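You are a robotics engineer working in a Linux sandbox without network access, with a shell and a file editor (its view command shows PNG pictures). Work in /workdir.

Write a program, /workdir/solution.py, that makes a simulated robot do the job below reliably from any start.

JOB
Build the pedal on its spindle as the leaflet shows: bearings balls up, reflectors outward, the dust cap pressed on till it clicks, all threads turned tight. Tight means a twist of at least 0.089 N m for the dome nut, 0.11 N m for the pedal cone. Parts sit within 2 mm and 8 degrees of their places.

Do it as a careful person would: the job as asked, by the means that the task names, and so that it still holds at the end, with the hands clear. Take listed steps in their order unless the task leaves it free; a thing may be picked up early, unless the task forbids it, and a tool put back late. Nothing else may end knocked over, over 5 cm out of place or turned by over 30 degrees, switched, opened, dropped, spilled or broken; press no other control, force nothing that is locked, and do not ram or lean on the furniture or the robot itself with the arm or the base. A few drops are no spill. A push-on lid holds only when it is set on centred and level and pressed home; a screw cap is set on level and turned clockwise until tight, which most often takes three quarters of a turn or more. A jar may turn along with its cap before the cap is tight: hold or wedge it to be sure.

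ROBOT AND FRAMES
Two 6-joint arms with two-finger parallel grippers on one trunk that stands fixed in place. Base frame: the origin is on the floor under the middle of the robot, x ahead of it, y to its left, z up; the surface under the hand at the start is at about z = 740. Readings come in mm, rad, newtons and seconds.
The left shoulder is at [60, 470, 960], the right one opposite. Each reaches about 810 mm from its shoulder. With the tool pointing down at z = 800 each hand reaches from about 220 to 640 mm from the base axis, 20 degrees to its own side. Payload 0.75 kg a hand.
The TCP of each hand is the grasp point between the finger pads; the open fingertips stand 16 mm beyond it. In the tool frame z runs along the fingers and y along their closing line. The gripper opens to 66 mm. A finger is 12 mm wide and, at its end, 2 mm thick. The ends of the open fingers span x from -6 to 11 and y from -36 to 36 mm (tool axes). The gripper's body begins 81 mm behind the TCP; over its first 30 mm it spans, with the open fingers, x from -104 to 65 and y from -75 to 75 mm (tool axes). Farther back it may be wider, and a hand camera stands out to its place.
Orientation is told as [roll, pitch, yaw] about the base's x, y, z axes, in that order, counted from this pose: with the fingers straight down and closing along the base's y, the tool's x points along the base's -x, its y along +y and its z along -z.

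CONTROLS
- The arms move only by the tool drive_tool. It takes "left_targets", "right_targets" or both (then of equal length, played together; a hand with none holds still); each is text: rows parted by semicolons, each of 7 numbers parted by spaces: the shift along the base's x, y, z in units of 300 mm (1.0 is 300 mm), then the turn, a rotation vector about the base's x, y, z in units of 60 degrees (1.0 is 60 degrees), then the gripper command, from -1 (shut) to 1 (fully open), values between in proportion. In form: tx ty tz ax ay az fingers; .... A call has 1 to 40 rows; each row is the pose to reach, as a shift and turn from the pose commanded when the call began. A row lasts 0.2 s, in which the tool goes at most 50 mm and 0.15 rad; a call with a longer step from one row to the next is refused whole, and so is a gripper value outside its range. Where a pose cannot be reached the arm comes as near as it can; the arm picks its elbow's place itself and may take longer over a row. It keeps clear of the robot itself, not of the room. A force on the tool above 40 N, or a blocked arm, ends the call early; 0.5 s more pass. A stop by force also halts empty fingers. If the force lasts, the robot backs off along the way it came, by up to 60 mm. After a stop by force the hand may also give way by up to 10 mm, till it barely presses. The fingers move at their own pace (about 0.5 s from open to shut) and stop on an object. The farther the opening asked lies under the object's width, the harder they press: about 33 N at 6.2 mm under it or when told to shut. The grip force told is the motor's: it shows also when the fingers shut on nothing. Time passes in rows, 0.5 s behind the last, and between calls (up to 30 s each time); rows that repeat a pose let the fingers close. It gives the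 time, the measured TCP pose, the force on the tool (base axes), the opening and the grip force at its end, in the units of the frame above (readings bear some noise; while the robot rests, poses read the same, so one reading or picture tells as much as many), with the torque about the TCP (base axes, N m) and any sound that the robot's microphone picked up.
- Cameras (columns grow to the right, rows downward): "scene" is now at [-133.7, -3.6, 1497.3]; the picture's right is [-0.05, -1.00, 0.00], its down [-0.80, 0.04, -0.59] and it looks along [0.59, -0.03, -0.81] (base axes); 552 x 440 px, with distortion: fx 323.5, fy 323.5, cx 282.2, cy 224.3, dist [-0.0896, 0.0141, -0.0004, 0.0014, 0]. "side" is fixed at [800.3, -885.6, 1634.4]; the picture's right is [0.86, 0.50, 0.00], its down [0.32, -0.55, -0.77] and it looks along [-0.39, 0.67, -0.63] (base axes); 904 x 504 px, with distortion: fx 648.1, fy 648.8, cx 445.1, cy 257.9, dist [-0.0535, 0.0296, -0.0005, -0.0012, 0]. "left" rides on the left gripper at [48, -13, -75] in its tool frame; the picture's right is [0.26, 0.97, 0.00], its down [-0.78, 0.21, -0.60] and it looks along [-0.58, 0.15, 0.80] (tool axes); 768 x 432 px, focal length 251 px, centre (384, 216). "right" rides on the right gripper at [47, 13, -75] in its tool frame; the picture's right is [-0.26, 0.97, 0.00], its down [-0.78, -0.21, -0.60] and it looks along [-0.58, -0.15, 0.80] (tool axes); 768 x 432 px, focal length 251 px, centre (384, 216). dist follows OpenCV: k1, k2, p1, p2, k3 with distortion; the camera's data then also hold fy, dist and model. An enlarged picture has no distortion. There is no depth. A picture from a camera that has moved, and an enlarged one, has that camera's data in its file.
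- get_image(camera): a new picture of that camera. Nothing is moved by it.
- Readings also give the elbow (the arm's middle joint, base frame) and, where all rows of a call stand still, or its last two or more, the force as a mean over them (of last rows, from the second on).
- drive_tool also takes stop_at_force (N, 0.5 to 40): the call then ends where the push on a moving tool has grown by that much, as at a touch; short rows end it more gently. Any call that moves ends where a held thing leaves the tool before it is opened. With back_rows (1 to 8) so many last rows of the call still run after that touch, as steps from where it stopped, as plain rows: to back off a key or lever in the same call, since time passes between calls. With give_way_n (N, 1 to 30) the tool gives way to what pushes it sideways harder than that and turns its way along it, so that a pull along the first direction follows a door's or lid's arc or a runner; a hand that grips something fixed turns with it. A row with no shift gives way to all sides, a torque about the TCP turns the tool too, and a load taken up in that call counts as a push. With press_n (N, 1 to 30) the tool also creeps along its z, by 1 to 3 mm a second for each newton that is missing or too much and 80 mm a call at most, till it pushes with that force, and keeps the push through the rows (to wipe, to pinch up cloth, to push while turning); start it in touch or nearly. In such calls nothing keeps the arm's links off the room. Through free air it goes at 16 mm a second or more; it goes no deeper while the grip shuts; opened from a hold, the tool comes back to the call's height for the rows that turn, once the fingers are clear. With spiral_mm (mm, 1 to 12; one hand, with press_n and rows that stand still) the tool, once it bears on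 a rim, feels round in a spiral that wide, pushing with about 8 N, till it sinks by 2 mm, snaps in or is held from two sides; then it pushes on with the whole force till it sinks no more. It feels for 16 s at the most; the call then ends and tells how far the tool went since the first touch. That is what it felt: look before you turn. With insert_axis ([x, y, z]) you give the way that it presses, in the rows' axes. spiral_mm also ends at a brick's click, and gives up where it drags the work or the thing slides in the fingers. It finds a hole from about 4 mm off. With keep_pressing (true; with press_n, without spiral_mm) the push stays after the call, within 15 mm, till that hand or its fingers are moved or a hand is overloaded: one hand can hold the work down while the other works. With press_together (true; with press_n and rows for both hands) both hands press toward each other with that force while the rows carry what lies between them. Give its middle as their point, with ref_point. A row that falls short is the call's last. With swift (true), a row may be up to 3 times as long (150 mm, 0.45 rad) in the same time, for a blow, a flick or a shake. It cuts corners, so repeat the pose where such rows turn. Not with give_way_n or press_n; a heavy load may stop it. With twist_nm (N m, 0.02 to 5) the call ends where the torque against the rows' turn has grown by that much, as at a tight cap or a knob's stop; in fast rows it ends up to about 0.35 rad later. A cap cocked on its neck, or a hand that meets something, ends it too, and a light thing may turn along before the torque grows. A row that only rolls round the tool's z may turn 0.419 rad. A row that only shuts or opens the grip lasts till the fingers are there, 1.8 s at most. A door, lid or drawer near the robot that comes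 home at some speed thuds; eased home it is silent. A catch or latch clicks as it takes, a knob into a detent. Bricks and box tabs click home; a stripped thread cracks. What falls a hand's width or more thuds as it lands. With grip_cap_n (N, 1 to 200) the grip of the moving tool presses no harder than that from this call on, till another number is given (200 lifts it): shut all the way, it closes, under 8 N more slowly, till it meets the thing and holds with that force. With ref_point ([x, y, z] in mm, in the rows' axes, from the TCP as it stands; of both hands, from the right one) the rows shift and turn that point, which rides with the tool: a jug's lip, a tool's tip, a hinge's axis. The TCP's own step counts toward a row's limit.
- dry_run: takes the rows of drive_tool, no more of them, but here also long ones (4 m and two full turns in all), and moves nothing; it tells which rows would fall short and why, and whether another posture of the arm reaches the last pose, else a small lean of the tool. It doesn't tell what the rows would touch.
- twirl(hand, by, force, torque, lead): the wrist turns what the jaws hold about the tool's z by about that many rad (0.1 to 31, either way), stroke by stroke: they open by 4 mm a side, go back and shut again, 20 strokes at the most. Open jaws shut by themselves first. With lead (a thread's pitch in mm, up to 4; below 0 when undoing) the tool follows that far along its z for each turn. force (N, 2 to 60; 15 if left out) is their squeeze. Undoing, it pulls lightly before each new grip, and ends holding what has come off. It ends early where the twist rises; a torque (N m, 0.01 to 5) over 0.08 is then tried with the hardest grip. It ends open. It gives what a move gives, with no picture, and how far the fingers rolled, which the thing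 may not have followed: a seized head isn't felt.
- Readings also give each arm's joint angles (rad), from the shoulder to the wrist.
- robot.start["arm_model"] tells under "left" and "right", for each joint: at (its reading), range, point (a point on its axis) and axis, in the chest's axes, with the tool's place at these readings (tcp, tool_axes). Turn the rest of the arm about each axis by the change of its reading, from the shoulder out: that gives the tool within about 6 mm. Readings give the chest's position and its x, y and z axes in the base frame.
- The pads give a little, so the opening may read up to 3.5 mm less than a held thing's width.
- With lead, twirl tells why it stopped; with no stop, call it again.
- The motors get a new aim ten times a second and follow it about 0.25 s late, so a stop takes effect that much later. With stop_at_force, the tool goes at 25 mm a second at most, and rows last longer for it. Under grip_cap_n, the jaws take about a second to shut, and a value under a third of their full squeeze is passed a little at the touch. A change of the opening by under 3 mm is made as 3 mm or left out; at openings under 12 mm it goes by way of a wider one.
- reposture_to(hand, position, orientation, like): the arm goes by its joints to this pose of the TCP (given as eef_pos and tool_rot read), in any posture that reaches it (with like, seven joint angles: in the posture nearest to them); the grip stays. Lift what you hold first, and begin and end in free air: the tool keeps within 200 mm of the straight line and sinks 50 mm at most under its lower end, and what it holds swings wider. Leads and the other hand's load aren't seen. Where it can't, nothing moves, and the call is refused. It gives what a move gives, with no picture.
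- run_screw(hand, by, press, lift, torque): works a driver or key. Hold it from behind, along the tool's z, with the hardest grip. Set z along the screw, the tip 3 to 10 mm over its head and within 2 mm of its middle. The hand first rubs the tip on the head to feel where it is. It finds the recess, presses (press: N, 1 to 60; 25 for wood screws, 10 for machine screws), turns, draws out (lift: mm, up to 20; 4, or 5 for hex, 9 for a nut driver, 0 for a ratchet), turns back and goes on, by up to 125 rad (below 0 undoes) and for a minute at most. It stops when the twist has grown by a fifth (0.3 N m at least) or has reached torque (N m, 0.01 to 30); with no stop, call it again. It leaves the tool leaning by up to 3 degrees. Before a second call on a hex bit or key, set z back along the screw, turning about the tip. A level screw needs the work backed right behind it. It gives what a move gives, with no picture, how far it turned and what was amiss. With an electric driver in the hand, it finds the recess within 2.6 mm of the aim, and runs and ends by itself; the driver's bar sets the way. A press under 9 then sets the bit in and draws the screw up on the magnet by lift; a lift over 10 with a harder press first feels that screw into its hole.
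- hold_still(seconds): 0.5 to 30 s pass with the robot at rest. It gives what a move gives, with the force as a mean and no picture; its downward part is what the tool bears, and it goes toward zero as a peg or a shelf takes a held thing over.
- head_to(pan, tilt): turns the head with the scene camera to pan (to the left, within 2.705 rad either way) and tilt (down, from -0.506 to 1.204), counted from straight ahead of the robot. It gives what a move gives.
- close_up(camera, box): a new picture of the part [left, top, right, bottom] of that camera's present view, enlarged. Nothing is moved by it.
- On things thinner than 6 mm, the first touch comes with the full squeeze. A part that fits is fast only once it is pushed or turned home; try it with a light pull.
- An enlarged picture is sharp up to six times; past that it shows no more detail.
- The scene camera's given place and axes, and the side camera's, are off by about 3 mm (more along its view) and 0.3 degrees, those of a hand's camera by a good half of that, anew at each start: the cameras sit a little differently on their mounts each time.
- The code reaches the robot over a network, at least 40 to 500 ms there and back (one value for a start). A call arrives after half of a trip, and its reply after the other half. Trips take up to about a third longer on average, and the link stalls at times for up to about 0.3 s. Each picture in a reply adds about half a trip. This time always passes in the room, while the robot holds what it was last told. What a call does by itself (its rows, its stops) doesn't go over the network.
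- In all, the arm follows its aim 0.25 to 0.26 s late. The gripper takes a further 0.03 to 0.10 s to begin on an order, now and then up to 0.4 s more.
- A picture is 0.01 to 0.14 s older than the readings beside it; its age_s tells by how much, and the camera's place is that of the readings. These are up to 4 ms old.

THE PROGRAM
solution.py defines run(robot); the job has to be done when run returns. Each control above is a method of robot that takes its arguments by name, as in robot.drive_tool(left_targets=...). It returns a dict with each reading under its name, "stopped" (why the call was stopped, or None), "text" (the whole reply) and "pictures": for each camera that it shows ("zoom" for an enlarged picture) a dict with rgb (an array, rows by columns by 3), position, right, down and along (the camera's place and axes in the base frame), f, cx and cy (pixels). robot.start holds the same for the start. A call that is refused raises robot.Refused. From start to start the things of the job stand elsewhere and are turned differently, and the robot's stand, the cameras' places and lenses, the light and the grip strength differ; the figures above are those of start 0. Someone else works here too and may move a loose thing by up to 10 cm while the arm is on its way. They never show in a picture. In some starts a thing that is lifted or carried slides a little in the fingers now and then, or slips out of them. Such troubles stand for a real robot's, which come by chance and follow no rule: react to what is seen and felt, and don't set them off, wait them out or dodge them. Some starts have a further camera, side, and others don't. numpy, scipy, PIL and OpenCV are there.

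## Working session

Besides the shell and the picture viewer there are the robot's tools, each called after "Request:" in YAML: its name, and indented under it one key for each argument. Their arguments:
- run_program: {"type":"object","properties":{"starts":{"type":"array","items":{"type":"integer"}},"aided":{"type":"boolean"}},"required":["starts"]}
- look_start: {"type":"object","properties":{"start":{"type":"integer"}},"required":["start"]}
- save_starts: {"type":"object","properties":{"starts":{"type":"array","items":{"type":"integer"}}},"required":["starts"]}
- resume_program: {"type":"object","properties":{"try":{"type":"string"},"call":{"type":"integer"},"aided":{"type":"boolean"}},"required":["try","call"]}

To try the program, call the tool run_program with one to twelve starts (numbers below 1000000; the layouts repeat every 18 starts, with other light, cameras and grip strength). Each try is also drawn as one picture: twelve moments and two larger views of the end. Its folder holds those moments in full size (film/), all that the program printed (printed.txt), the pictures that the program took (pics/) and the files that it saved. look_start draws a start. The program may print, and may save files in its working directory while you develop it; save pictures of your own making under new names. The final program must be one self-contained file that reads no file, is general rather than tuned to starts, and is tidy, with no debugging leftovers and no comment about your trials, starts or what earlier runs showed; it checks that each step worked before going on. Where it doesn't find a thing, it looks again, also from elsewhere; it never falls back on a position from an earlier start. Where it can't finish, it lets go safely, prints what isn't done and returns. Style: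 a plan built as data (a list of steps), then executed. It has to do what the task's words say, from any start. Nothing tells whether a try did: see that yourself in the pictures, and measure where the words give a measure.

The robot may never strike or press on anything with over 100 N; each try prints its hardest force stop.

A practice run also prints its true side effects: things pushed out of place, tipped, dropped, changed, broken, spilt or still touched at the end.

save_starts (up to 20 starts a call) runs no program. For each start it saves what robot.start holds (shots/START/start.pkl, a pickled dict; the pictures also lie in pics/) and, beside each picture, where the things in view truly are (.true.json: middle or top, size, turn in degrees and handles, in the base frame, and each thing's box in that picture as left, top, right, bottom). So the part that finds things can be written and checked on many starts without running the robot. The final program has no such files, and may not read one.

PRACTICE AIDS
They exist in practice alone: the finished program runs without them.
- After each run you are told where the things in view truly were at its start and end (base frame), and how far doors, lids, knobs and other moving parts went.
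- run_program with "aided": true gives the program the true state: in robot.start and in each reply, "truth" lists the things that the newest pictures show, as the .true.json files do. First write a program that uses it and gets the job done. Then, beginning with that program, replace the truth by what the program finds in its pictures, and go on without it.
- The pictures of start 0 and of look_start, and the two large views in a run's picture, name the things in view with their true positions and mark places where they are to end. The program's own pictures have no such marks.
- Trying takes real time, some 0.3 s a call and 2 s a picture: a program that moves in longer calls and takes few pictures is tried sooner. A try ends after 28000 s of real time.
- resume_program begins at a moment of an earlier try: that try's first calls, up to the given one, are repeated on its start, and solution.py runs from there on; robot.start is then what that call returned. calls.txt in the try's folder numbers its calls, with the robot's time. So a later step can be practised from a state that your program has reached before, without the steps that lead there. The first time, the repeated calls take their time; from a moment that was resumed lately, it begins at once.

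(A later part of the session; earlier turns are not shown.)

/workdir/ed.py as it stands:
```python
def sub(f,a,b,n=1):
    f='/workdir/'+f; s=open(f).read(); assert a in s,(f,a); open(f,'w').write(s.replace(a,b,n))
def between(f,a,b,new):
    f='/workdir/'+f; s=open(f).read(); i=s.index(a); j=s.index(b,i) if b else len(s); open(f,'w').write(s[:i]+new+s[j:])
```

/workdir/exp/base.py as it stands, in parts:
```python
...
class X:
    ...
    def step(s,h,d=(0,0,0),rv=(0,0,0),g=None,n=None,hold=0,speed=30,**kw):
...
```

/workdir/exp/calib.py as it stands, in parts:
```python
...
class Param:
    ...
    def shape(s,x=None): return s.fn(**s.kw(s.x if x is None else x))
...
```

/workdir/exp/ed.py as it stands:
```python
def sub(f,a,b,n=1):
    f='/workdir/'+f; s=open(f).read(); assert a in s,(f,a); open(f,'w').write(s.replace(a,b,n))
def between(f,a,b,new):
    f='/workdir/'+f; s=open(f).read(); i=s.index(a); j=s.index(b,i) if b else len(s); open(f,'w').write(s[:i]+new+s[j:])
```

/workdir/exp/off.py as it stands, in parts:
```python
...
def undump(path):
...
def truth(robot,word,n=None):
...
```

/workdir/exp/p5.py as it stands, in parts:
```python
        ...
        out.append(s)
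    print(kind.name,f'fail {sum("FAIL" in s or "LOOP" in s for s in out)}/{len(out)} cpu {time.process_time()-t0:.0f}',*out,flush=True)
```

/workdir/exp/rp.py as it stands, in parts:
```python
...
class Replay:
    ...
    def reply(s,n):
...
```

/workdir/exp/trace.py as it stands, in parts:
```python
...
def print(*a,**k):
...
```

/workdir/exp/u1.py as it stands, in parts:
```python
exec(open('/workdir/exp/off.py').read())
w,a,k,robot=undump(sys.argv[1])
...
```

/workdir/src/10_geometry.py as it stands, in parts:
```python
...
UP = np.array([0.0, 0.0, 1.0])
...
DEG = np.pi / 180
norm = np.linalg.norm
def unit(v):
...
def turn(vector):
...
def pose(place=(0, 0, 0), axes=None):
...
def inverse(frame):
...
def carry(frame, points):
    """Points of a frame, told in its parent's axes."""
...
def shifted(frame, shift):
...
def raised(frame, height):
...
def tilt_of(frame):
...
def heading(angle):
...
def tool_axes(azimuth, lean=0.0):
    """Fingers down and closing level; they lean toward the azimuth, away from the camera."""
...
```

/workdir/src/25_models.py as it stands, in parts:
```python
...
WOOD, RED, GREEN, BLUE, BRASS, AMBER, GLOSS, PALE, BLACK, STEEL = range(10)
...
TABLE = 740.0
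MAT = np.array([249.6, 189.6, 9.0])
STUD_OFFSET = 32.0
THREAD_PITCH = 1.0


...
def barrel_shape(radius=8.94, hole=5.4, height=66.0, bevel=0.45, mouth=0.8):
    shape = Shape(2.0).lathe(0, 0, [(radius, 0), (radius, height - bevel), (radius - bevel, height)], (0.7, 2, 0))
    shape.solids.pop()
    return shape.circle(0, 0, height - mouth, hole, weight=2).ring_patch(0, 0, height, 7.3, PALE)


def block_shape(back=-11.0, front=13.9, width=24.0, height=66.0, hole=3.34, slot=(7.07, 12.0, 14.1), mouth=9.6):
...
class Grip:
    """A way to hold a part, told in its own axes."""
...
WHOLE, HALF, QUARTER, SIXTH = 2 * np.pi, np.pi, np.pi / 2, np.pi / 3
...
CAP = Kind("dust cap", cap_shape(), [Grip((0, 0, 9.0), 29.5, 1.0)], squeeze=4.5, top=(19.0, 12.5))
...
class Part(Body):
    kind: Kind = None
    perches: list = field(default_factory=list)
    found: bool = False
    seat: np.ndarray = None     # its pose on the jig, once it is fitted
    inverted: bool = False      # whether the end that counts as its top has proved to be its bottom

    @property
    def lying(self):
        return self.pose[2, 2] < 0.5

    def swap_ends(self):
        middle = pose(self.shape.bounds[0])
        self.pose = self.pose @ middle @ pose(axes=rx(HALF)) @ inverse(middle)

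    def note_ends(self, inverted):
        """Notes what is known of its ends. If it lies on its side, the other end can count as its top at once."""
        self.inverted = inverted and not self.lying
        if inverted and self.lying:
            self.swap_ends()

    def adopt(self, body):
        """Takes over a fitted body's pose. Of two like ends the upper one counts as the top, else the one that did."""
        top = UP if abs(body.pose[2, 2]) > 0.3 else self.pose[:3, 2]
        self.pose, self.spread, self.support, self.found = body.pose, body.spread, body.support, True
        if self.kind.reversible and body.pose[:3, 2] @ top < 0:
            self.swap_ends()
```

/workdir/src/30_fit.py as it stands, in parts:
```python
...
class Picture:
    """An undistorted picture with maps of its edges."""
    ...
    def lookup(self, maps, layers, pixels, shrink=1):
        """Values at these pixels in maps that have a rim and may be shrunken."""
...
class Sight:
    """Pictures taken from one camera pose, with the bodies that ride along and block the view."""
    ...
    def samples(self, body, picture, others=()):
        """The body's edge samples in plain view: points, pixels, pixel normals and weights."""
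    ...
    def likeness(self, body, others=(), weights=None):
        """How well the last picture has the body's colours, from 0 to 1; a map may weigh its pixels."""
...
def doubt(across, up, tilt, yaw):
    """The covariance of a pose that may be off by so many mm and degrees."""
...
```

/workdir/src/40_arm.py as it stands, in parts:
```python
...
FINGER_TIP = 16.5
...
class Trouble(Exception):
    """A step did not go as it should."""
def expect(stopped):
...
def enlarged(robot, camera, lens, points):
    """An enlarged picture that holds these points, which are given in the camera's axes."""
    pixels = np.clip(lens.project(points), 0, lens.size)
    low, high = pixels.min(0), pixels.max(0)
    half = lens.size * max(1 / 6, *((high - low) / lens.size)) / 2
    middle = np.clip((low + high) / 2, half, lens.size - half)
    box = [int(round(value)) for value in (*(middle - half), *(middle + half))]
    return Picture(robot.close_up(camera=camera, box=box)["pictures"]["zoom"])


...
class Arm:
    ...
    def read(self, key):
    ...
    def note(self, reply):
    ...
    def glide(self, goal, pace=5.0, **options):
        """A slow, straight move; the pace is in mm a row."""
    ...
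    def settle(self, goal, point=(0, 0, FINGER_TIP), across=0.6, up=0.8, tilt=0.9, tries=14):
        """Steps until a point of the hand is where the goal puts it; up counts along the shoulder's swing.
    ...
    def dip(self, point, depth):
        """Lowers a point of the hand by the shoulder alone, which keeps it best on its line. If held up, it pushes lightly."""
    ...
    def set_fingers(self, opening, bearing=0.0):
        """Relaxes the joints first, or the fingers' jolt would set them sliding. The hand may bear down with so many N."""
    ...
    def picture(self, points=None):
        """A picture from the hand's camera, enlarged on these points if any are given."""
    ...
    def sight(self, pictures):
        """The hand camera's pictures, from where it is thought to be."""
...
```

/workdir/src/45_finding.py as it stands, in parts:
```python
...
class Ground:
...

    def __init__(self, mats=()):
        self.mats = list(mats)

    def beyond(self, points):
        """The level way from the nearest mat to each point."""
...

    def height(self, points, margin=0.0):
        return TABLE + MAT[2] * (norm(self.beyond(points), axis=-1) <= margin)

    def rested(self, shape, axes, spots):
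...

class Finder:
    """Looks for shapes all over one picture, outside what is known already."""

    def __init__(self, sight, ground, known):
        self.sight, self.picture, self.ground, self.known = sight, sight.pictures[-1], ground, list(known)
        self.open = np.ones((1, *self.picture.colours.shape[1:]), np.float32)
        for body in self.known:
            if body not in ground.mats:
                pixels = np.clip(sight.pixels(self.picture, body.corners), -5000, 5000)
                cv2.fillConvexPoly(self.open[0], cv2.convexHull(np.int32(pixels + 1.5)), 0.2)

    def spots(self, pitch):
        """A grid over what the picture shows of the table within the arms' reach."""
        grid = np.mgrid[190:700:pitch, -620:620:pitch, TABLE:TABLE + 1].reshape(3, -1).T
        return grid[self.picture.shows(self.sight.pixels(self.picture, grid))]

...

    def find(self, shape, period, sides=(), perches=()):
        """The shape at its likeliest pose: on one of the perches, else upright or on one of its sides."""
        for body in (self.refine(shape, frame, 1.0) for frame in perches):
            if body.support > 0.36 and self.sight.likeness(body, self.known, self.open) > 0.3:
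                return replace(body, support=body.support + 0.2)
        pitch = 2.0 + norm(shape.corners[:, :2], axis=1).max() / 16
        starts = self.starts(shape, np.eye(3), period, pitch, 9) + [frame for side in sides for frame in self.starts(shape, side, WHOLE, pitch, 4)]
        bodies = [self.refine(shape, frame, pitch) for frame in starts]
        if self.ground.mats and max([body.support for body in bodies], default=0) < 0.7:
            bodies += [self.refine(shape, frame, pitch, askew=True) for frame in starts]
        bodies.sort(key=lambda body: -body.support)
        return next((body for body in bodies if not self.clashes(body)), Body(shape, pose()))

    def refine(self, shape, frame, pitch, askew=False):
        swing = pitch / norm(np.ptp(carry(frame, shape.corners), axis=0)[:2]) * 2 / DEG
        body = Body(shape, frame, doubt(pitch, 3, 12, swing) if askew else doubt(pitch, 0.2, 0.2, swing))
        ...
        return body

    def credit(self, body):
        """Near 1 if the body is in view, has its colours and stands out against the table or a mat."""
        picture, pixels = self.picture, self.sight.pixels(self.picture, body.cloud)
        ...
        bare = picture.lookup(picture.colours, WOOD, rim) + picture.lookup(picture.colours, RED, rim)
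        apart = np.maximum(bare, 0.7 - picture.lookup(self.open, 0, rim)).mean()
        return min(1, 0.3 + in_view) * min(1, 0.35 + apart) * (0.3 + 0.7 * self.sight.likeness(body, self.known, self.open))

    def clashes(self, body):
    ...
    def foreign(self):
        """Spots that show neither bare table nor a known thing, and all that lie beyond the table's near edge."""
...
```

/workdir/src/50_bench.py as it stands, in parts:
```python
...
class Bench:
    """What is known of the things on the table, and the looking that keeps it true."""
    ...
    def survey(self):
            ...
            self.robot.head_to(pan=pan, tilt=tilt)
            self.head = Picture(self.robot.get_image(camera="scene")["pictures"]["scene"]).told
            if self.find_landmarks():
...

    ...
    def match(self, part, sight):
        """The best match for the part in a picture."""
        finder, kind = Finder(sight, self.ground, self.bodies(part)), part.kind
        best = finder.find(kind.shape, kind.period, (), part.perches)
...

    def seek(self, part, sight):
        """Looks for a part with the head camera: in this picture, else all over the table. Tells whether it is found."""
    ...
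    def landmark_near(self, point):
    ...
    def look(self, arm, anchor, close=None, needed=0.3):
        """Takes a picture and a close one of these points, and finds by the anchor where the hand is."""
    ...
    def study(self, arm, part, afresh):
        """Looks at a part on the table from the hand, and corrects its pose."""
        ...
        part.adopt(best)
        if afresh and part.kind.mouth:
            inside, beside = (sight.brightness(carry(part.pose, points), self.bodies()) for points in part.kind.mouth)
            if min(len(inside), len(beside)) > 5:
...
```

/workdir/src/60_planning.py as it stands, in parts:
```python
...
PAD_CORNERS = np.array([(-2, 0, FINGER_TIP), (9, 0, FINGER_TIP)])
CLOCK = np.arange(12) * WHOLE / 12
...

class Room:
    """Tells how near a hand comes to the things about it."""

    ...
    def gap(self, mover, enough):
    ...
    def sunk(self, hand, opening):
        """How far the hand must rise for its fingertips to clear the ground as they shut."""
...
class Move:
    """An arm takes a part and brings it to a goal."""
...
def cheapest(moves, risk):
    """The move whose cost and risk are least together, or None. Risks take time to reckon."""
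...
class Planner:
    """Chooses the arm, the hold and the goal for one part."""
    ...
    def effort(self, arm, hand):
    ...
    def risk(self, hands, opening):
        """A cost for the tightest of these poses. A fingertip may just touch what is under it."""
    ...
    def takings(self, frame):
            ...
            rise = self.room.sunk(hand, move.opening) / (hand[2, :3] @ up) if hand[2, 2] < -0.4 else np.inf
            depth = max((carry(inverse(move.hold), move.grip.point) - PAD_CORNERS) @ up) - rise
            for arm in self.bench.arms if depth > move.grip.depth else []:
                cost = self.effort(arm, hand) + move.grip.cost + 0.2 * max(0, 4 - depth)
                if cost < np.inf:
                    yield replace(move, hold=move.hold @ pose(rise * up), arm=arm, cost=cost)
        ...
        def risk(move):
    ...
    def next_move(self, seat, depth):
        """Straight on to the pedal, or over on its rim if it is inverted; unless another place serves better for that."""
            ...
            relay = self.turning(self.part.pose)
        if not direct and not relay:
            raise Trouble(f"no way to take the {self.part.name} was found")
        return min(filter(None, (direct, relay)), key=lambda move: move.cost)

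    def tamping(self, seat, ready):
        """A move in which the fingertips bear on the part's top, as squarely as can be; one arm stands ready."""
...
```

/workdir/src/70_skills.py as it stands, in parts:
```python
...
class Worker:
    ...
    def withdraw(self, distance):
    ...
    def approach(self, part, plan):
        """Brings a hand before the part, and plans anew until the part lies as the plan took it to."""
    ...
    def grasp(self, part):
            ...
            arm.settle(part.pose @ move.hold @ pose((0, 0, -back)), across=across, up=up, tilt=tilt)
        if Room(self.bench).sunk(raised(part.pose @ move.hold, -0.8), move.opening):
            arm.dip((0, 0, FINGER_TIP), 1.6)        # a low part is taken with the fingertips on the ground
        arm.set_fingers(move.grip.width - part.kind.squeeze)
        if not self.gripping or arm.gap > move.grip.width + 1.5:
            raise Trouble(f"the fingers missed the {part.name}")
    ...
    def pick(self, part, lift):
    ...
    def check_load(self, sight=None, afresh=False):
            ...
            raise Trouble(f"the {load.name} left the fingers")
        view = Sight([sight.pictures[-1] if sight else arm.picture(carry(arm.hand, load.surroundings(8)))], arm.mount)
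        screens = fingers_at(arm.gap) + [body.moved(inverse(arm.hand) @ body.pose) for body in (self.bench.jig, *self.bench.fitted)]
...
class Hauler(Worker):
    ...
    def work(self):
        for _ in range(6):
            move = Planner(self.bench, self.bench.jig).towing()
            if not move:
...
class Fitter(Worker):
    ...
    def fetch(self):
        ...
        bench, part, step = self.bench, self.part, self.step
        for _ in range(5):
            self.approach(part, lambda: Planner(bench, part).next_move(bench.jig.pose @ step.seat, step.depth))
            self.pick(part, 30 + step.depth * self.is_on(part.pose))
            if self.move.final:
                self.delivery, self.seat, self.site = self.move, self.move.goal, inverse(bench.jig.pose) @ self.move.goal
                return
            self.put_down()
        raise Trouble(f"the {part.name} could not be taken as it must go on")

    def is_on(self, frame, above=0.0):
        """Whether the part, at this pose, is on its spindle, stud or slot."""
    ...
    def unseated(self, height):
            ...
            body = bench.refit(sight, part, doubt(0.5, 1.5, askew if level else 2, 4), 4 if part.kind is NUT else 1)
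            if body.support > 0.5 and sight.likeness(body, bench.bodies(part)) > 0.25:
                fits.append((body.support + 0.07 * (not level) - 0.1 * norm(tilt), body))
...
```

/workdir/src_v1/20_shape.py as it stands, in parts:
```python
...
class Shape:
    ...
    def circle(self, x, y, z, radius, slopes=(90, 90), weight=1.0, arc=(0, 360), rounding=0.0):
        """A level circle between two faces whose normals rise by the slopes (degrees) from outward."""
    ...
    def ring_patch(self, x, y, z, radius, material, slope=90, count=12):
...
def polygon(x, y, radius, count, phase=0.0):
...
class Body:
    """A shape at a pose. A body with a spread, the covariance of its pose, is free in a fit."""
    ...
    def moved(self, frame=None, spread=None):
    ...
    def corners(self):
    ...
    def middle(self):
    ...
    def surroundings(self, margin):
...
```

View /workdir/v/m.png

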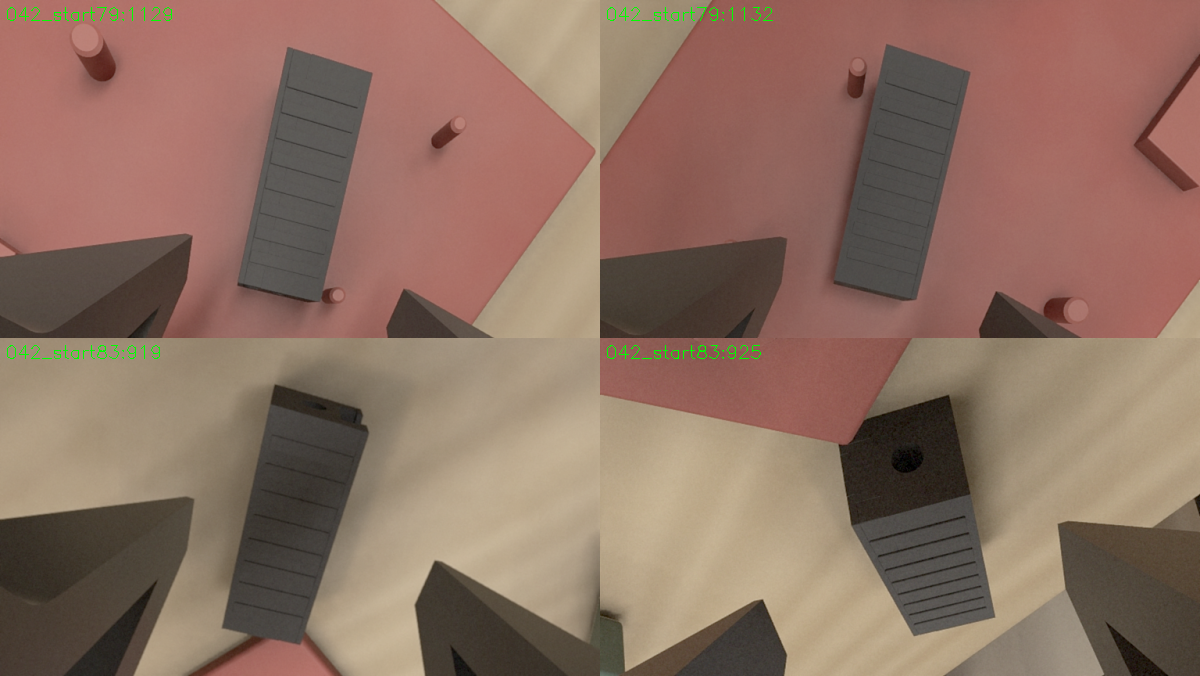

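```bash
cd /workdir; cat > _e.py <<'EOF'
from ed import *
f='src/50_bench.py'
sub(f,"        if afresh and part.kind.mouth:\n","        if afresh and part.kind.mouth and unit(carry(inverse(part.pose), sight.pose[:3, 3]) - part.kind.mouth[0][0])[2] > 0.5:\n")
between(f,'''        finder, kind = Finder(sight, self.ground, self.bodies(part)), part.kind''','''    def seek(''','''        kind, known = part.kind, self.bodies(part)
        finder = Finder(sight, self.ground, known)
        best = finder.find(kind.shape, kind.period, (), part.perches)
        if best.support < 0.55 and (kind.sides or part.handled):
            best = finder.find(kind.shape, kind.period, kind.sides, part.perches, part.handled)
        if best.support < 0.55 and part.handled:
            other = Finder(sight, Ledges([self.jig, *self.fitted]), known).find(kind.shape, kind.period, kind.sides)
            best = max(best, replace(other, support=0.75 * other.support), key=lambda body: body.support)
        return best

''')
f='src/45_finding.py'
sub(f,'''        self.mats = list(mats)

''','''        self.mats = self.bodies = list(mats)

    def spots(self, pitch):
        """A grid over it, as far as the arms reach."""
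        return np.mgrid[190:700:pitch, -620:620:pitch, TABLE:TABLE + 1].reshape(3, -1).T

''')
sub(f,'''    def height(self, points, margin=0.0):
        return TABLE + MAT[2] * (norm(self.beyond(points), axis=-1) <= margin)
''','''    def height(self, points):
        return TABLE + MAT[2] * (norm(self.beyond(points), axis=-1) == 0)
''')
sub(f,'''class Finder:
''','''class Ledges(Ground):
    """The level faces of the jig and the pedal, on which a part may land."""

    def __init__(self, bodies):
        super().__init__()
        self.bodies = bodies

    def spots(self, pitch):
        grid = carry(self.bodies[0].pose, np.mgrid[-65:66:pitch, -48:49:pitch, 0:1].reshape(3, -1).T)
        grid = np.vstack([grid + level * UP for level in LEDGES])
        under, over = (np.min([body.gap(grid + rise * UP) for body in self.bodies], axis=0) for rise in (-0.5, 2))
        return grid[(under < 0) & (over > 1.5)]

    def height(self, points):
        return points[:, 2]


class Finder:
''')
sub(f,"if body not in ground.mats:","if body not in ground.bodies:")
sub(f,'''        """A grid over what the picture shows of the table within the arms' reach."""
        grid = np.mgrid[190:700:pitch, -620:620:pitch, TABLE:TABLE + 1].reshape(3, -1).T
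''','''        grid = self.ground.spots(pitch)
''')
between(f,'''    def find(self, shape''','''    def refine(''','''    def find(self, shape, period, sides=(), perches=(), leaning=False):
        """The shape at its likeliest pose: on one of the perches, else upright, on one of its sides or leaning on something."""
        for body in (self.refine(shape, frame, 1.0) for frame in perches):
            if body.support > 0.36 and self.sight.likeness(body, self.known, self.open) > 0.3:
                return replace(body, support=body.support + 0.2)
        pitch = 2.0 + norm(shape.corners[:, :2], axis=1).max() / 16
        groups = [self.starts(shape, np.eye(3), period, pitch, 9)] + [self.starts(shape, side, WHOLE, pitch, 4) for side in sides]
        bodies = [self.refine(shape, frame, pitch) for frame in sum(groups, [])]
        leant = [self.leant(Body(shape, frame), way) for group in groups[:2] for frame in group[:3] for way in polygon(0, 0, 0.7, 6) if leaning]
        for starts, enough in ((sum(groups, []), 0.7), (leant, 0.55)):
            if self.ground.mats and max([body.support for body in bodies], default=0) < enough:
                bodies += [self.refine(shape, frame, pitch, askew=True) for frame in starts]
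        bodies.sort(key=lambda body: -body.support)
        return next((body for body in bodies if not self.clashes(body)), Body(shape, pose()))

    def leant(self, body, tilt):
        """The body's pose when it is tilted by this level turn, still on the ground and at the same place in the picture."""
        other = body.moved(pose(body.middle, turn([*tilt, 0])) @ pose(-body.middle) @ body.pose)
        ray = self.sight.pose[:3, 3] - body.middle
        return shifted(other.pose, ray / ray[2] * (body.corners[:, 2].min() - other.corners[:, 2].min()))

''')
sub(f,"        apart = np.maximum(bare, 0.7 - picture.lookup(self.open, 0, rim)).mean()\n","        apart = isinstance(self.ground, Ledges) or np.maximum(bare, 0.7 - picture.lookup(self.open, 0, rim)).mean()\n")
f='src/25_models.py'
sub(f,"STUD_OFFSET = 32.0\n","STUD_OFFSET = 32.0\nLEDGES = (21.8, 42.0, 45.0, 111.0, 114.0)\n")
sub(f,'''    shape.solids.pop()
    return shape.circle(0, 0, height - mouth''','''    shape.solids.pop()
    for z in (6, 24, 42, 60):
        shape.ring_patch(0, 0, z, radius, STEEL, 0)
    return shape.circle(0, 0, height - mouth''')
sub(f,'''    found: bool = False
''','''    found: bool = False
    handled: bool = False       # whether it may have fallen anywhere
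''')
f='src/70_skills.py'
sub(f,'''        if Room(self.bench).sunk(raised(part.pose @ move.hold, -0.8), move.opening):
            arm.dip((0, 0, FINGER_TIP), 1.6)        # a low part is taken with the fingertips on the ground
        arm.set_fingers(move.grip.width - part.kind.squeeze)
''','''        low = Room(self.bench).sunk(raised(part.pose @ move.hold, -0.8), move.opening)
        if low:     # it is taken with the fingertips on the ground, and lightly, or it would pop out of them
            arm.dip((0, 0, FINGER_TIP), 1.6)
        part.handled = True
        arm.set_fingers(move.grip.width - (3.5 if low and not part.kind.period else part.kind.squeeze))
''')
sub(f,'''            self.pick(part, 30 + step.depth * self.is_on(part.pose))
            if self.move.final:
                self.delivery, self.seat, self.site = self.move, self.move.goal, inverse(bench.jig.pose) @ self.move.goal
                return
''','''            if self.move.final:
                self.seat, self.site = self.move.goal, inverse(bench.jig.pose) @ self.move.goal
            self.pick(part, 30 + step.depth * self.is_on(part.pose))
            if self.move.final:
                self.delivery = self.move
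                return
''')
sub(f,"sight.likeness(body, bench.bodies(part)) > 0.25:","sight.likeness(body, bench.bodies(part)) > (0.45 if level else 0.3):")
f='src/60_planning.py'
sub(f,'''            depth = max((carry(inverse(move.hold), move.grip.point) - PAD_CORNERS) @ up) - rise
            for arm in self.bench.arms if depth > move.grip.depth else []:
                cost = self.effort(arm, hand) + move.grip.cost + 0.2 * max(0, 4 - depth)
''','''            depths = (carry(inverse(move.hold), move.grip.point) - PAD_CORNERS) @ up - rise
            for arm in self.bench.arms if max(depths) > move.grip.depth else []:
                depth = max(depths) if self.kind.period else np.mean(depths)
                cost = self.effort(arm, hand) + move.grip.cost + 2 / np.clip(depth, 0.3, 2) - 1
''')
EOF
python3 _e.py; cd exp; cat > f9.py <<'EOF'
"finder on the dropped parts: head camera's first glance (and its enlargement), then the first hand view"
exec(open('/workdir/exp/off.py').read())
import glob
for f in sorted(sum([glob.glob(f'/workdir/dumps/042_start{a}*_seek.pkl' if '/' in a else f'/workdir/dumps/042_start{a}/*_seek.pkl') for a in sys.argv[1:]],[])):
    b,(part,),k,robot=undump(f); n=robot.n; part.handled=True; word=part.name.split()[-1] if 'plate' not in part.name else part.name.split()[0]
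    if part.kind is CAP: continue
    def judge(body,m):
        t=min(truth(robot,word,m)[1],key=lambda t:norm(t['centre']-body.middle)); d=norm(t['centre']-body.middle)
        return f"{body.support:.2f}"+(f" t{tilt_of(body.pose)/DEG:.0f}/{t['tilt']}" if d<20 else ' WRONG'),d<20 and body.support>0.55
    t0=time.process_time(); s,ok=judge(b.match(part,Sight([Picture(robot.reply(n)['pictures']['zoom'])],b.head)),n)
    if ok: continue
    for m in range(n,n+16):
        e=robot.L.get(m)
        if e and e['call']=='get_image' and e['kw']['camera']!='scene':
            arm=b.arms[e['kw']['camera']=='right']; arm.note(robot.reply(m-1)); robot.n=m-1
            try: s+=' | hand '+judge(b.match(part,b.look(arm,b.landmark_near(part.place),part.surroundings(5),0)),m)[0]
            except KeyError as e: s+=str(e)
            break
    print(f.split('start')[1][:7],part.name,s,f'cpu {time.process_time()-t0:.0f}',flush=True)
EOF
pgrep -f dump2; ls ../dumps/042*/*seek.pkl | wc -l
```

```text
11745
11747
53
```

```bash
cd /workdir/exp; while pgrep -f dump2 >/dev/null; do sleep 3; done; (timeout 500 python3 f9.py 72 73 75 76 77 79 > /tmp/a.txt 2>&1 &) ; timeout 500 python3 f9.py 81 83 84 85 86 89 > /tmp/b.txt 2>&1; while pgrep -f f9.py >/dev/null; do sleep 2; done; cat /tmp/a.txt /tmp/b.txt
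```

```text
Traceback (most recent call last):
  File "/workdir/exp/f9.py", line 10, in <module>
    t0=time.process_time(); s,ok=judge(b.match(part,Sight([Picture(robot.reply(n)['pictures']['zoom'])],b.head)),n)
                                       ~~~~~~~^^^^^^^^^^^^^^^^^^^^^^^^^^^^^^^^^^^^^^^^^^^^^^^^^^^^^^^^^^^^^^^^^^
  File "/workdir/src/50_bench.py", line 73, in match
    finder = Finder(sight, self.ground, known)
  File "/workdir/src/45_finding.py", line 64, in __init__
    if body not in ground.bodies:
                   ^^^^^^^^^^^^^
AttributeError: 'Ground' object has no attribute 'bodies'
Traceback (most recent call last):
  File "/workdir/exp/f9.py", line 10, in <module>
    t0=time.process_time(); s,ok=judge(b.match(part,Sight([Picture(robot.reply(n)['pictures']['zoom'])],b.head)),n)
                                       ~~~~~~~^^^^^^^^^^^^^^^^^^^^^^^^^^^^^^^^^^^^^^^^^^^^^^^^^^^^^^^^^^^^^^^^^^
  File "/workdir/src/50_bench.py", line 73, in match
    finder = Finder(sight, self.ground, known)
  File "/workdir/src/45_finding.py", line 64, in __init__
    if body not in ground.bodies:
                   ^^^^^^^^^^^^^
AttributeError: 'Ground' object has no attribute 'bodies'
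```

```bash
cd /workdir; cat > _e.py <<'EOF'
from ed import *
f='src/45_finding.py'
sub(f,'''    def __init__(self, mats=()):
        self.mats = self.bodies = list(mats)
''','''    bodies = ()     # what else it is made of

    def __init__(self, mats=()):
        self.mats = list(mats)
''')
sub(f,"if body not in ground.bodies:","if body not in (*ground.mats, *ground.bodies):")
sub(f,"apart = isinstance(self.ground, Ledges) or np","apart = 1 if self.ground.bodies else np")
EOF
python3 _e.py; cd exp; cat > two.sh <<'EOF'
#!/bin/bash
# two.sh "cmd1" "cmd2": both at once
timeout 560 bash -c "$1" > /tmp/a.txt 2>&1 & timeout 560 bash -c "$2" > /tmp/b.txt 2>&1; wait; cat /tmp/a.txt /tmp/b.txt
EOF
chmod +x two.sh; ./two.sh "python3 f9.py 72 73 75 76 77 79" "python3 f9.py 81 83 84 85 86 89"
```

```text
72/0290 bearing 0.33 t0/0 | hand 0.37 WRONG cpu 4
72/1039 studded plate 0.52 t99/100 | hand 0.20 WRONG cpu 12
73/0414 studded plate 0.22 WRONG | hand 0.71 t6/6 cpu 6
73/0515 barrel 0.33 WRONG | hand 0.45 WRONG cpu 13
73/1495 outer plate 0.40 WRONG cpu 4
73/1888 cone 0.47 t90/90 | hand 0.26 t90/90 cpu 9
75/0757 washer 0.29 t0/55 cpu 1
75/1131 dome nut 0.48 t0/0 | hand 0.43 t0/0 cpu 8
76/0173 bearing 0.25 WRONG | hand 0.49 t50/52 cpu 5
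76/1469 outer plate 0.00 WRONG cpu 2
76/1779 bearing 0.28 WRONG | hand 0.36 t29/26 cpu 5
77/0130 bearing 0.47 t31/34 cpu 2
77/0804 tread block 0.53 WRONG | hand 0.63 t0/0 cpu 24
77/1166 washer 0.17 WRONG | hand 0.74 t0/180 cpu 2
77/1240 dome nut 0.53 t90/90 | hand 0.65 t90/90 cpu 6
79/0169 bearing 0.47 t48/50 | hand 0.45 t47/50 cpu 4
79/0737 studded plate 0.24 WRONG | hand 0.42 t99/101 cpu 13
81/1482 cone 0.56 WRONG cpu 4
84/0978 washer 0.43 t0/0 | hand 0.19 WRONG cpu 3
84/1630 dome nut 0.18 WRONG cpu 3
86/0699 reflector 0.25 WRONG | hand 0.77 t90/90 cpu 9
86/1032 dome nut 0.53 t47/0 | hand 0.70 t0/0 cpu 4
86/1101 bearing 0.26 WRONG | hand 0.46 t48/51 cpu 5
```

```bash
cd /workdir/exp; cat > f10.py <<'EOF'
exec(open('/workdir/exp/off.py').read())
ims=[]; F=Finder.find; got=[]
def find(s,*a,**k):
    r=F(s,*a,**k); got.append((r,f'{r.support:.2f}/{s.credit(r) if r.support else 0:.2f}')); return r
Finder.find=find
def show(b,part,s,tag):
    got.clear(); b.match(part,s); p=s.pictures[-1]; im=cv2.cvtColor(p.rgb,cv2.COLOR_RGB2BGR)
    for (r,_),c in zip(got[1:],((0,255,0),(255,0,255))):
        for u in s.samples(r,p)[1]: cv2.circle(im,tuple(int(v) for v in u),1,c,-1)
    im=cv2.resize(im,(560,340),interpolation=cv2.INTER_AREA); cv2.putText(im,tag+' '+' '.join(g[1] for g in got),(4,18),0,0.55,(255,255,0),1); ims.append(im)
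for a in sys.argv[1:]:
    b,(part,),k,robot=undump(f'042_start{a[:7]}_seek.pkl'); n=robot.n; part.handled=True
    if 'h' not in a: show(b,part,Sight([Picture(robot.reply(n)['pictures']['zoom'])],b.head),a); continue
    for m in range(n,n+16):
        e=robot.L.get(m)
        if e and e['call']=='get_image' and e['kw']['camera']!='scene':
            arm=b.arms[e['kw']['camera']=='right']; arm.note(robot.reply(m-1)); robot.n=m-1
            show(b,part,b.look(arm,b.landmark_near(part.place),part.surroundings(5),0),a); break
ims+=[0*ims[0]]*(len(ims)%2)
cv2.imwrite('/workdir/v/m.png',np.vstack([np.hstack(ims[k:k+2]) for k in range(0,len(ims),2)]))
EOF
python3 f10.py 72/0290h 73/0515h 76/1469 81/1482 84/0978h 73/1888h
```

```text
(no output)
```

View /workdir/v/m.png

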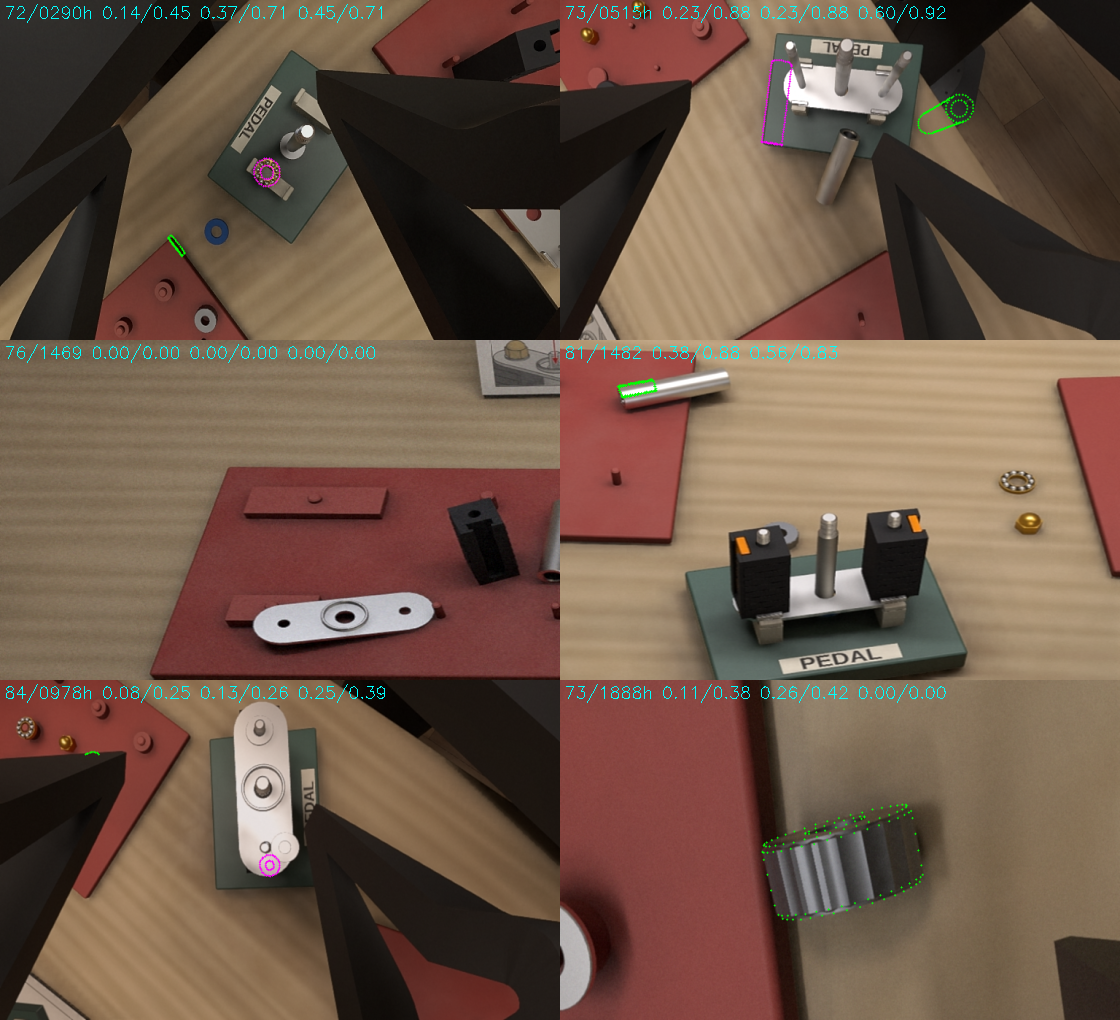

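```bash
cd /workdir; cat > _e.py <<'EOF'
from ed import *
f='src/45_finding.py'
between(f,'''        leant = [self.leant''','''        bodies.sort(''','''        level = [(frame, (0, 0)) for frame in sum(groups, [])]
        leant = [(frame, tilt) for group in groups[:2] for frame in group[:3] for tilt in polygon(0, 0, 0.7, 6) if leaning]
        for starts, enough in ((level, 0.7), (leant, 0.55)):
            if self.ground.mats and max([body.support for body in bodies], default=0) < enough:
                bodies += [self.refine(shape, self.propped(Body(shape, frame), tilt), pitch, askew=True) for frame, tilt in starts]
''')
between(f,'''    def leant(''','''    def refine(''','''    def propped(self, body, tilt):
        """The body's pose when it is tilted by this level turn and lifted clear, at the same place in the picture."""
        other = body.moved(pose(body.middle, turn([*tilt, 0])) @ pose(-body.middle) @ body.pose)
        ray, sunk = self.sight.pose[:3, 3] - body.middle, body.corners[:, 2].min() - other.corners[:, 2].min()
        frames = [shifted(other.pose, ray / ray[2] * (sunk + rise)) for rise in (0, 3, 6, 9, 12)]
        return next((frame for frame in frames if not self.clashes(body.moved(frame))), frames[0])

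''')
sub(f,'''np.int32(pixels + 1.5)), 0.2)
''','''np.int32(pixels + 1.5)), 0.2)
        edges = [sight.samples(body, self.picture, self.known)[1:3] for body in (*ground.mats, *ground.bodies)]
        self.edges = KDTree(np.vstack([(1e4, 1e4)] + [pixels + normals[:, ::-1] * (k, -k) for pixels, normals in edges for k in range(-6, 7, 3)]))
''')
sub(f,'''        return min(1, 0.3 + in_view) * min(1, 0.35 + apart) * (''','''        own = self.edges.query(self.sight.samples(body, picture)[1])[0] > 2.5
        return np.prod(np.minimum(1, (0.3 + in_view, 0.35 + apart, 0.2 + own.sum() / (len(own) + 1)))) * (''')
sub(f,"has its colours and stands out against the table or a mat.","has its colours and edges of its own, and stands out against the ground.")
sub('src/50_bench.py',"0.75 * other.support","0.9 * other.support")
f='src/60_planning.py'
sub(f,'''        if not direct and not relay:
            raise Trouble(f"no way to take the {self.part.name} was found")
''','''        if not direct and not relay:
            raise HemmedIn(f"no way to take the {self.part.name} was found")
''')
sub(f,'''class Room:
''','''class HemmedIn(Trouble):
    """A part lies where no hand can take it."""


class Room:
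''')
sub(f,'''    def tamping(''','''    def dragging(self):
        """A move in which the shut fingertips bear on the part's back and draw it a little way into the open."""
        part, cloud, others = self.part, self.part.cloud, np.vstack(self.room.clouds)
        things = KDTree(others[others[:, 2] > cloud[:, 2].min() + 2, :2])
        top = np.r_[part.middle[:2], cloud[np.argsort(norm((cloud - part.middle)[:, :2], axis=1))[:len(cloud) // 3], 2].max()]
        grip, moves = Grip(carry(inverse(part.pose), top), 8.0, 0), []
        for way in 24 * np.array([heading(yaw) for yaw in CLOCK]):
            scope = np.mean([np.sqrt(things.query((cloud + way * share)[:, :2], distance_upper_bound=30)[0].clip(0, 30)).mean() for share in (0.3, 0.6, 1)])
            scope -= 9 * (self.bench.foreign.query(cloud + way)[0].min() < 25)
            for arm, yaw, lean in itertools.product(self.bench.arms, CLOCK, (0, 0.3, 0.6)):
                hand = pose(top, tool_axes(yaw, lean)) @ pose((-3.5, 0, -FINGER_TIP))
                cost = self.effort(arm, hand) + self.effort(arm, shifted(hand, way)) - 10 * scope
                moves.append(Move(grip, inverse(part.pose) @ hand, lean, arm, shifted(part.pose, way), cost))
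        move = cheapest(moves, lambda option: self.risk([raised(frame @ option.hold, 4) for frame in (part.pose, option.goal)], grip.width))
        if not move:
            raise Trouble(f"the {part.name} cannot be reached")
        return move

    def tamping(''')
f='src/70_skills.py'
sub(f,'''            self.approach(part, lambda: Planner(bench, part).next_move(bench.jig.pose @ step.seat, step.depth))
''','''            try:
                self.approach(part, lambda: Planner(bench, part).next_move(bench.jig.pose @ step.seat, step.depth))
            except HemmedIn:
                self.drag()
                continue
''')
sub(f,'''    def is_on(''','''    def drag(self):
        """Draws the part away from what hems it in, unless a close look shows that it can be taken after all."""
        bench, part, step = self.bench, self.part, self.step
        self.approach(part, lambda: Planner(bench, part).dragging())
        with suppress(HemmedIn):
            Planner(bench, part).next_move(bench.jig.pose @ step.seat, step.depth)
            return
        arm, hand, way = self.arm, part.pose @ self.move.hold, (self.move.goal - part.pose)[:3, 3] * (1, 1, 0)
        part.handled, part.perches = True, []
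        expect(arm.glide(raised(hand, 6), 10, opening=self.move.grip.width))
        arm.settle(raised(hand, 4), across=1.5, up=2, tilt=3)
        for goal in (hand, shifted(hand, way)):
            expect(arm.glide(goal, 3, free=False, push=-4 * UP))
        self.withdraw(65)
        part.pose, part.spread = shifted(part.pose, 0.8 * way), doubt(6, 2, 3, 15)
        bench.study(arm, part, afresh=True)

    def is_on(''')
sub(f,'''        for _ in range(5):
            try:''','''        for _ in range(6):
            try:''')
EOF
python3 _e.py; cd exp; L1="72/0290 73/0414 73/0515 73/1888 75/0757 75/1131 76/0173 76/1469 76/1779 77/0130 77/0804"; L2="77/1166 77/1240 79/0169 79/0737 84/0978 84/1630 86/0699 86/1032 86/1101"; ./two.sh "python3 f9.py $L1" "python3 f9.py $L2"; ls d*.py; head -12 d3.py
```

```text
72/0290 bearing 0.35 t0/0 | hand 0.39 t0/0 cpu 5
73/0414 studded plate 0.22 WRONG | hand 0.71 t6/6 cpu 6
73/0515 barrel 0.26 WRONG | hand 0.42 WRONG cpu 15
73/1888 cone 0.47 t90/90 | hand 0.26 t90/90 cpu 10
75/0757 washer 0.23 WRONG cpu 1
76/0173 bearing 0.31 t61/52 | hand 0.49 t50/52 cpu 5
76/1779 bearing 0.28 WRONG | hand 0.36 t29/26 cpu 5
77/0130 bearing 0.48 t32/34 cpu 2
77/1166 washer 0.17 WRONG | hand 0.74 t0/180 cpu 3
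77/1240 dome nut 0.53 t90/90 | hand 0.65 t90/90 cpu 7
79/0169 bearing 0.47 t48/50 | hand 0.44 t46/50 cpu 5
79/0737 studded plate 0.24 WRONG | hand 0.42 t99/101 cpu 14
84/0978 washer 0.45 t0/0 | hand 0.22 WRONG cpu 4
84/1630 dome nut 0.29 t6/0 cpu 3
86/0699 reflector 0.25 WRONG | hand 0.77 t90/90 cpu 10
86/1032 dome nut 0.53 t47/0 | hand 0.70 t0/0 cpu 4
86/1101 bearing 0.26 WRONG | hand 0.46 t48/51 cpu 5
d1.py
d2.py
d3.py
dev.py
dr.py
dump.py
dump2.py
dv.py
from d1 import *
I=np.eye(3)
plain=mat_shape([],[])
def landmarks(s):
    f=f'/workdir/cache/lm{s}.pkl'; L=load(RUNS[s]); p=Picture(pic(L[4])); Z=[Picture(pic(L[k])) for k in(5,6,7)]
    if not os.path.exists(f):
        S=Sight([p],p.told); known=[]
        for sh,per in((SH['jig'],HALF),(SH['leaf'],2*np.pi),(plain,HALF),(plain,HALF)):
            known.append(Finder(S,Ground(),known).find(sh,[I],per))
        jig,leaf,*mats=known; mats.sort(key=lambda m:-m.place[1]); out=[]
        for b,z,shapes in((mats[0],Z[0],('large','small')),(mats[1],Z[1],('large','small')),(jig,Z[2],('jig',))):
            F=Finder(Sight([z],p.told),Ground(),[]); r=[(F.refine(SH[n],b.pose@upright(0,0,0,a),3),n) for n in shapes for a in(0,HALF)]
```

```bash
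cd /workdir; grep -n "class HemmedIn\|def dragging\|def drag\|def propped\|class Ledges" src/*.py
cd exp; cat > sv.py <<'EOF'
"sv.py RUN..: the survey's matches on the logged pictures, against the truth"
exec(open('/workdir/exp/off.py').read())
def seek(b,part,sight):
    body=b.match(part,sight); part.found=body.support>0.25
    if part.found: part.adopt(body)
    else: part.support=body.support
Bench.seek=seek
for run in sys.argv[1:]:
    robot=Replay(run); b=Bench(robot); t0=time.process_time()
    Z=[n for n in range(45) if robot.L[n]['call']=='close_up' and robot.L[n]['kw']['camera']=='scene']
    robot.close_up=lambda camera,box: robot.reply(min(Z,key=lambda n:norm(np.subtract(robot.L[n]['kw']['box'],box))))
    b.survey(); T=sum([robot.L[n].get('truth',[]) for n in range(8)],[]); out=[]
    for p in b.parts:
        d=min([norm(t['centre'][:2]-p.middle[:2]) for t in T if p.name.split()[-1] in t['name']],default=0)
        out.append(f'{p.support*100:.0f}'+('X' if d>16 else ''))
    print(run,*out,f'cpu {time.process_time()-t0:.0f}',flush=True)
EOF
./two.sh "python3 sv.py 042_start{72,73,75,76,77,79} 041_start{56,62,64}" "python3 sv.py 042_start{81,83,84,85,86,89} 041_start{60,69,70}"
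```

```text
src/45_finding.py:42:class Ledges(Ground):
src/45_finding.py:127:    def propped(self, body, tilt):
src/60_planning.py:9:class HemmedIn(Trouble):
src/60_planning.py:238:    def dragging(self):
src/70_skills.py:285:    def drag(self):
042_start72 59 59 105 64 62 98 98 67 56 50 79 72 62 102 61 58 cpu 16
042_start73 58 59 105 78 79 98 96 63 51 49 78 70 65 98 68 53 cpu 23
042_start75 69 66 101 58 84 59 59 105 66 66 90 81 66 57 51 70 cpu 14
042_start76 72 72 102 63 69 33 28 106 72 72 99 98 55 56 48 59 cpu 35
042_start77 60 59 105 77 69 92 86 52 57 55 53 72 65 100 64 71 cpu 16
042_start79 68 67 102 63 82 62 62 105 70 73 99 97 64 55 43 51 cpu 21
041_start56 60 61 104 67 60 96 96 65 57 38X 55 69 68 99 60 67 cpu 17
041_start62 58 58 106 71 65 103 102 68 56 49 72 73 59 103 70 82 cpu 15
041_start64 63 63 105 66 60 102 102 67 58 28X 73 75 73 102 67 68 cpu 14
042_start81 59 57 105 73 67 90 86 65 56 33X 49 77 70 100 64 70 cpu 15
042_start83 65 60 102 61 64 60 63 106 73 66 103 103 66 55 52 48 cpu 17
042_start84 66 56 99 57 75 31 56 105 68 69 94 90 66 54 52 77 cpu 27
042_start85 62 60 105 70 62 99 98 55 56 55 78 60 57 102 67 71 cpu 14
042_start86 47X 37 105 74 66 88 88 68 57 51 75 70 66 100 67 70 cpu 31
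042_start89 73 61 101 61 51 61 59 103 68 62 82 84 50 55 52 73 cpu 21
041_start60 60 64 104 62 60 98 91 68 50 50 76 77 78 102 61 68 cpu 16
041_start69 25 25X 107 78 72 102 102 67 57 49 79 68 56 99 55 76 cpu 38
041_start70 36 31X 105 65 62 97 101 51 55 49 72 70 70 103 62 68 cpu 33
```

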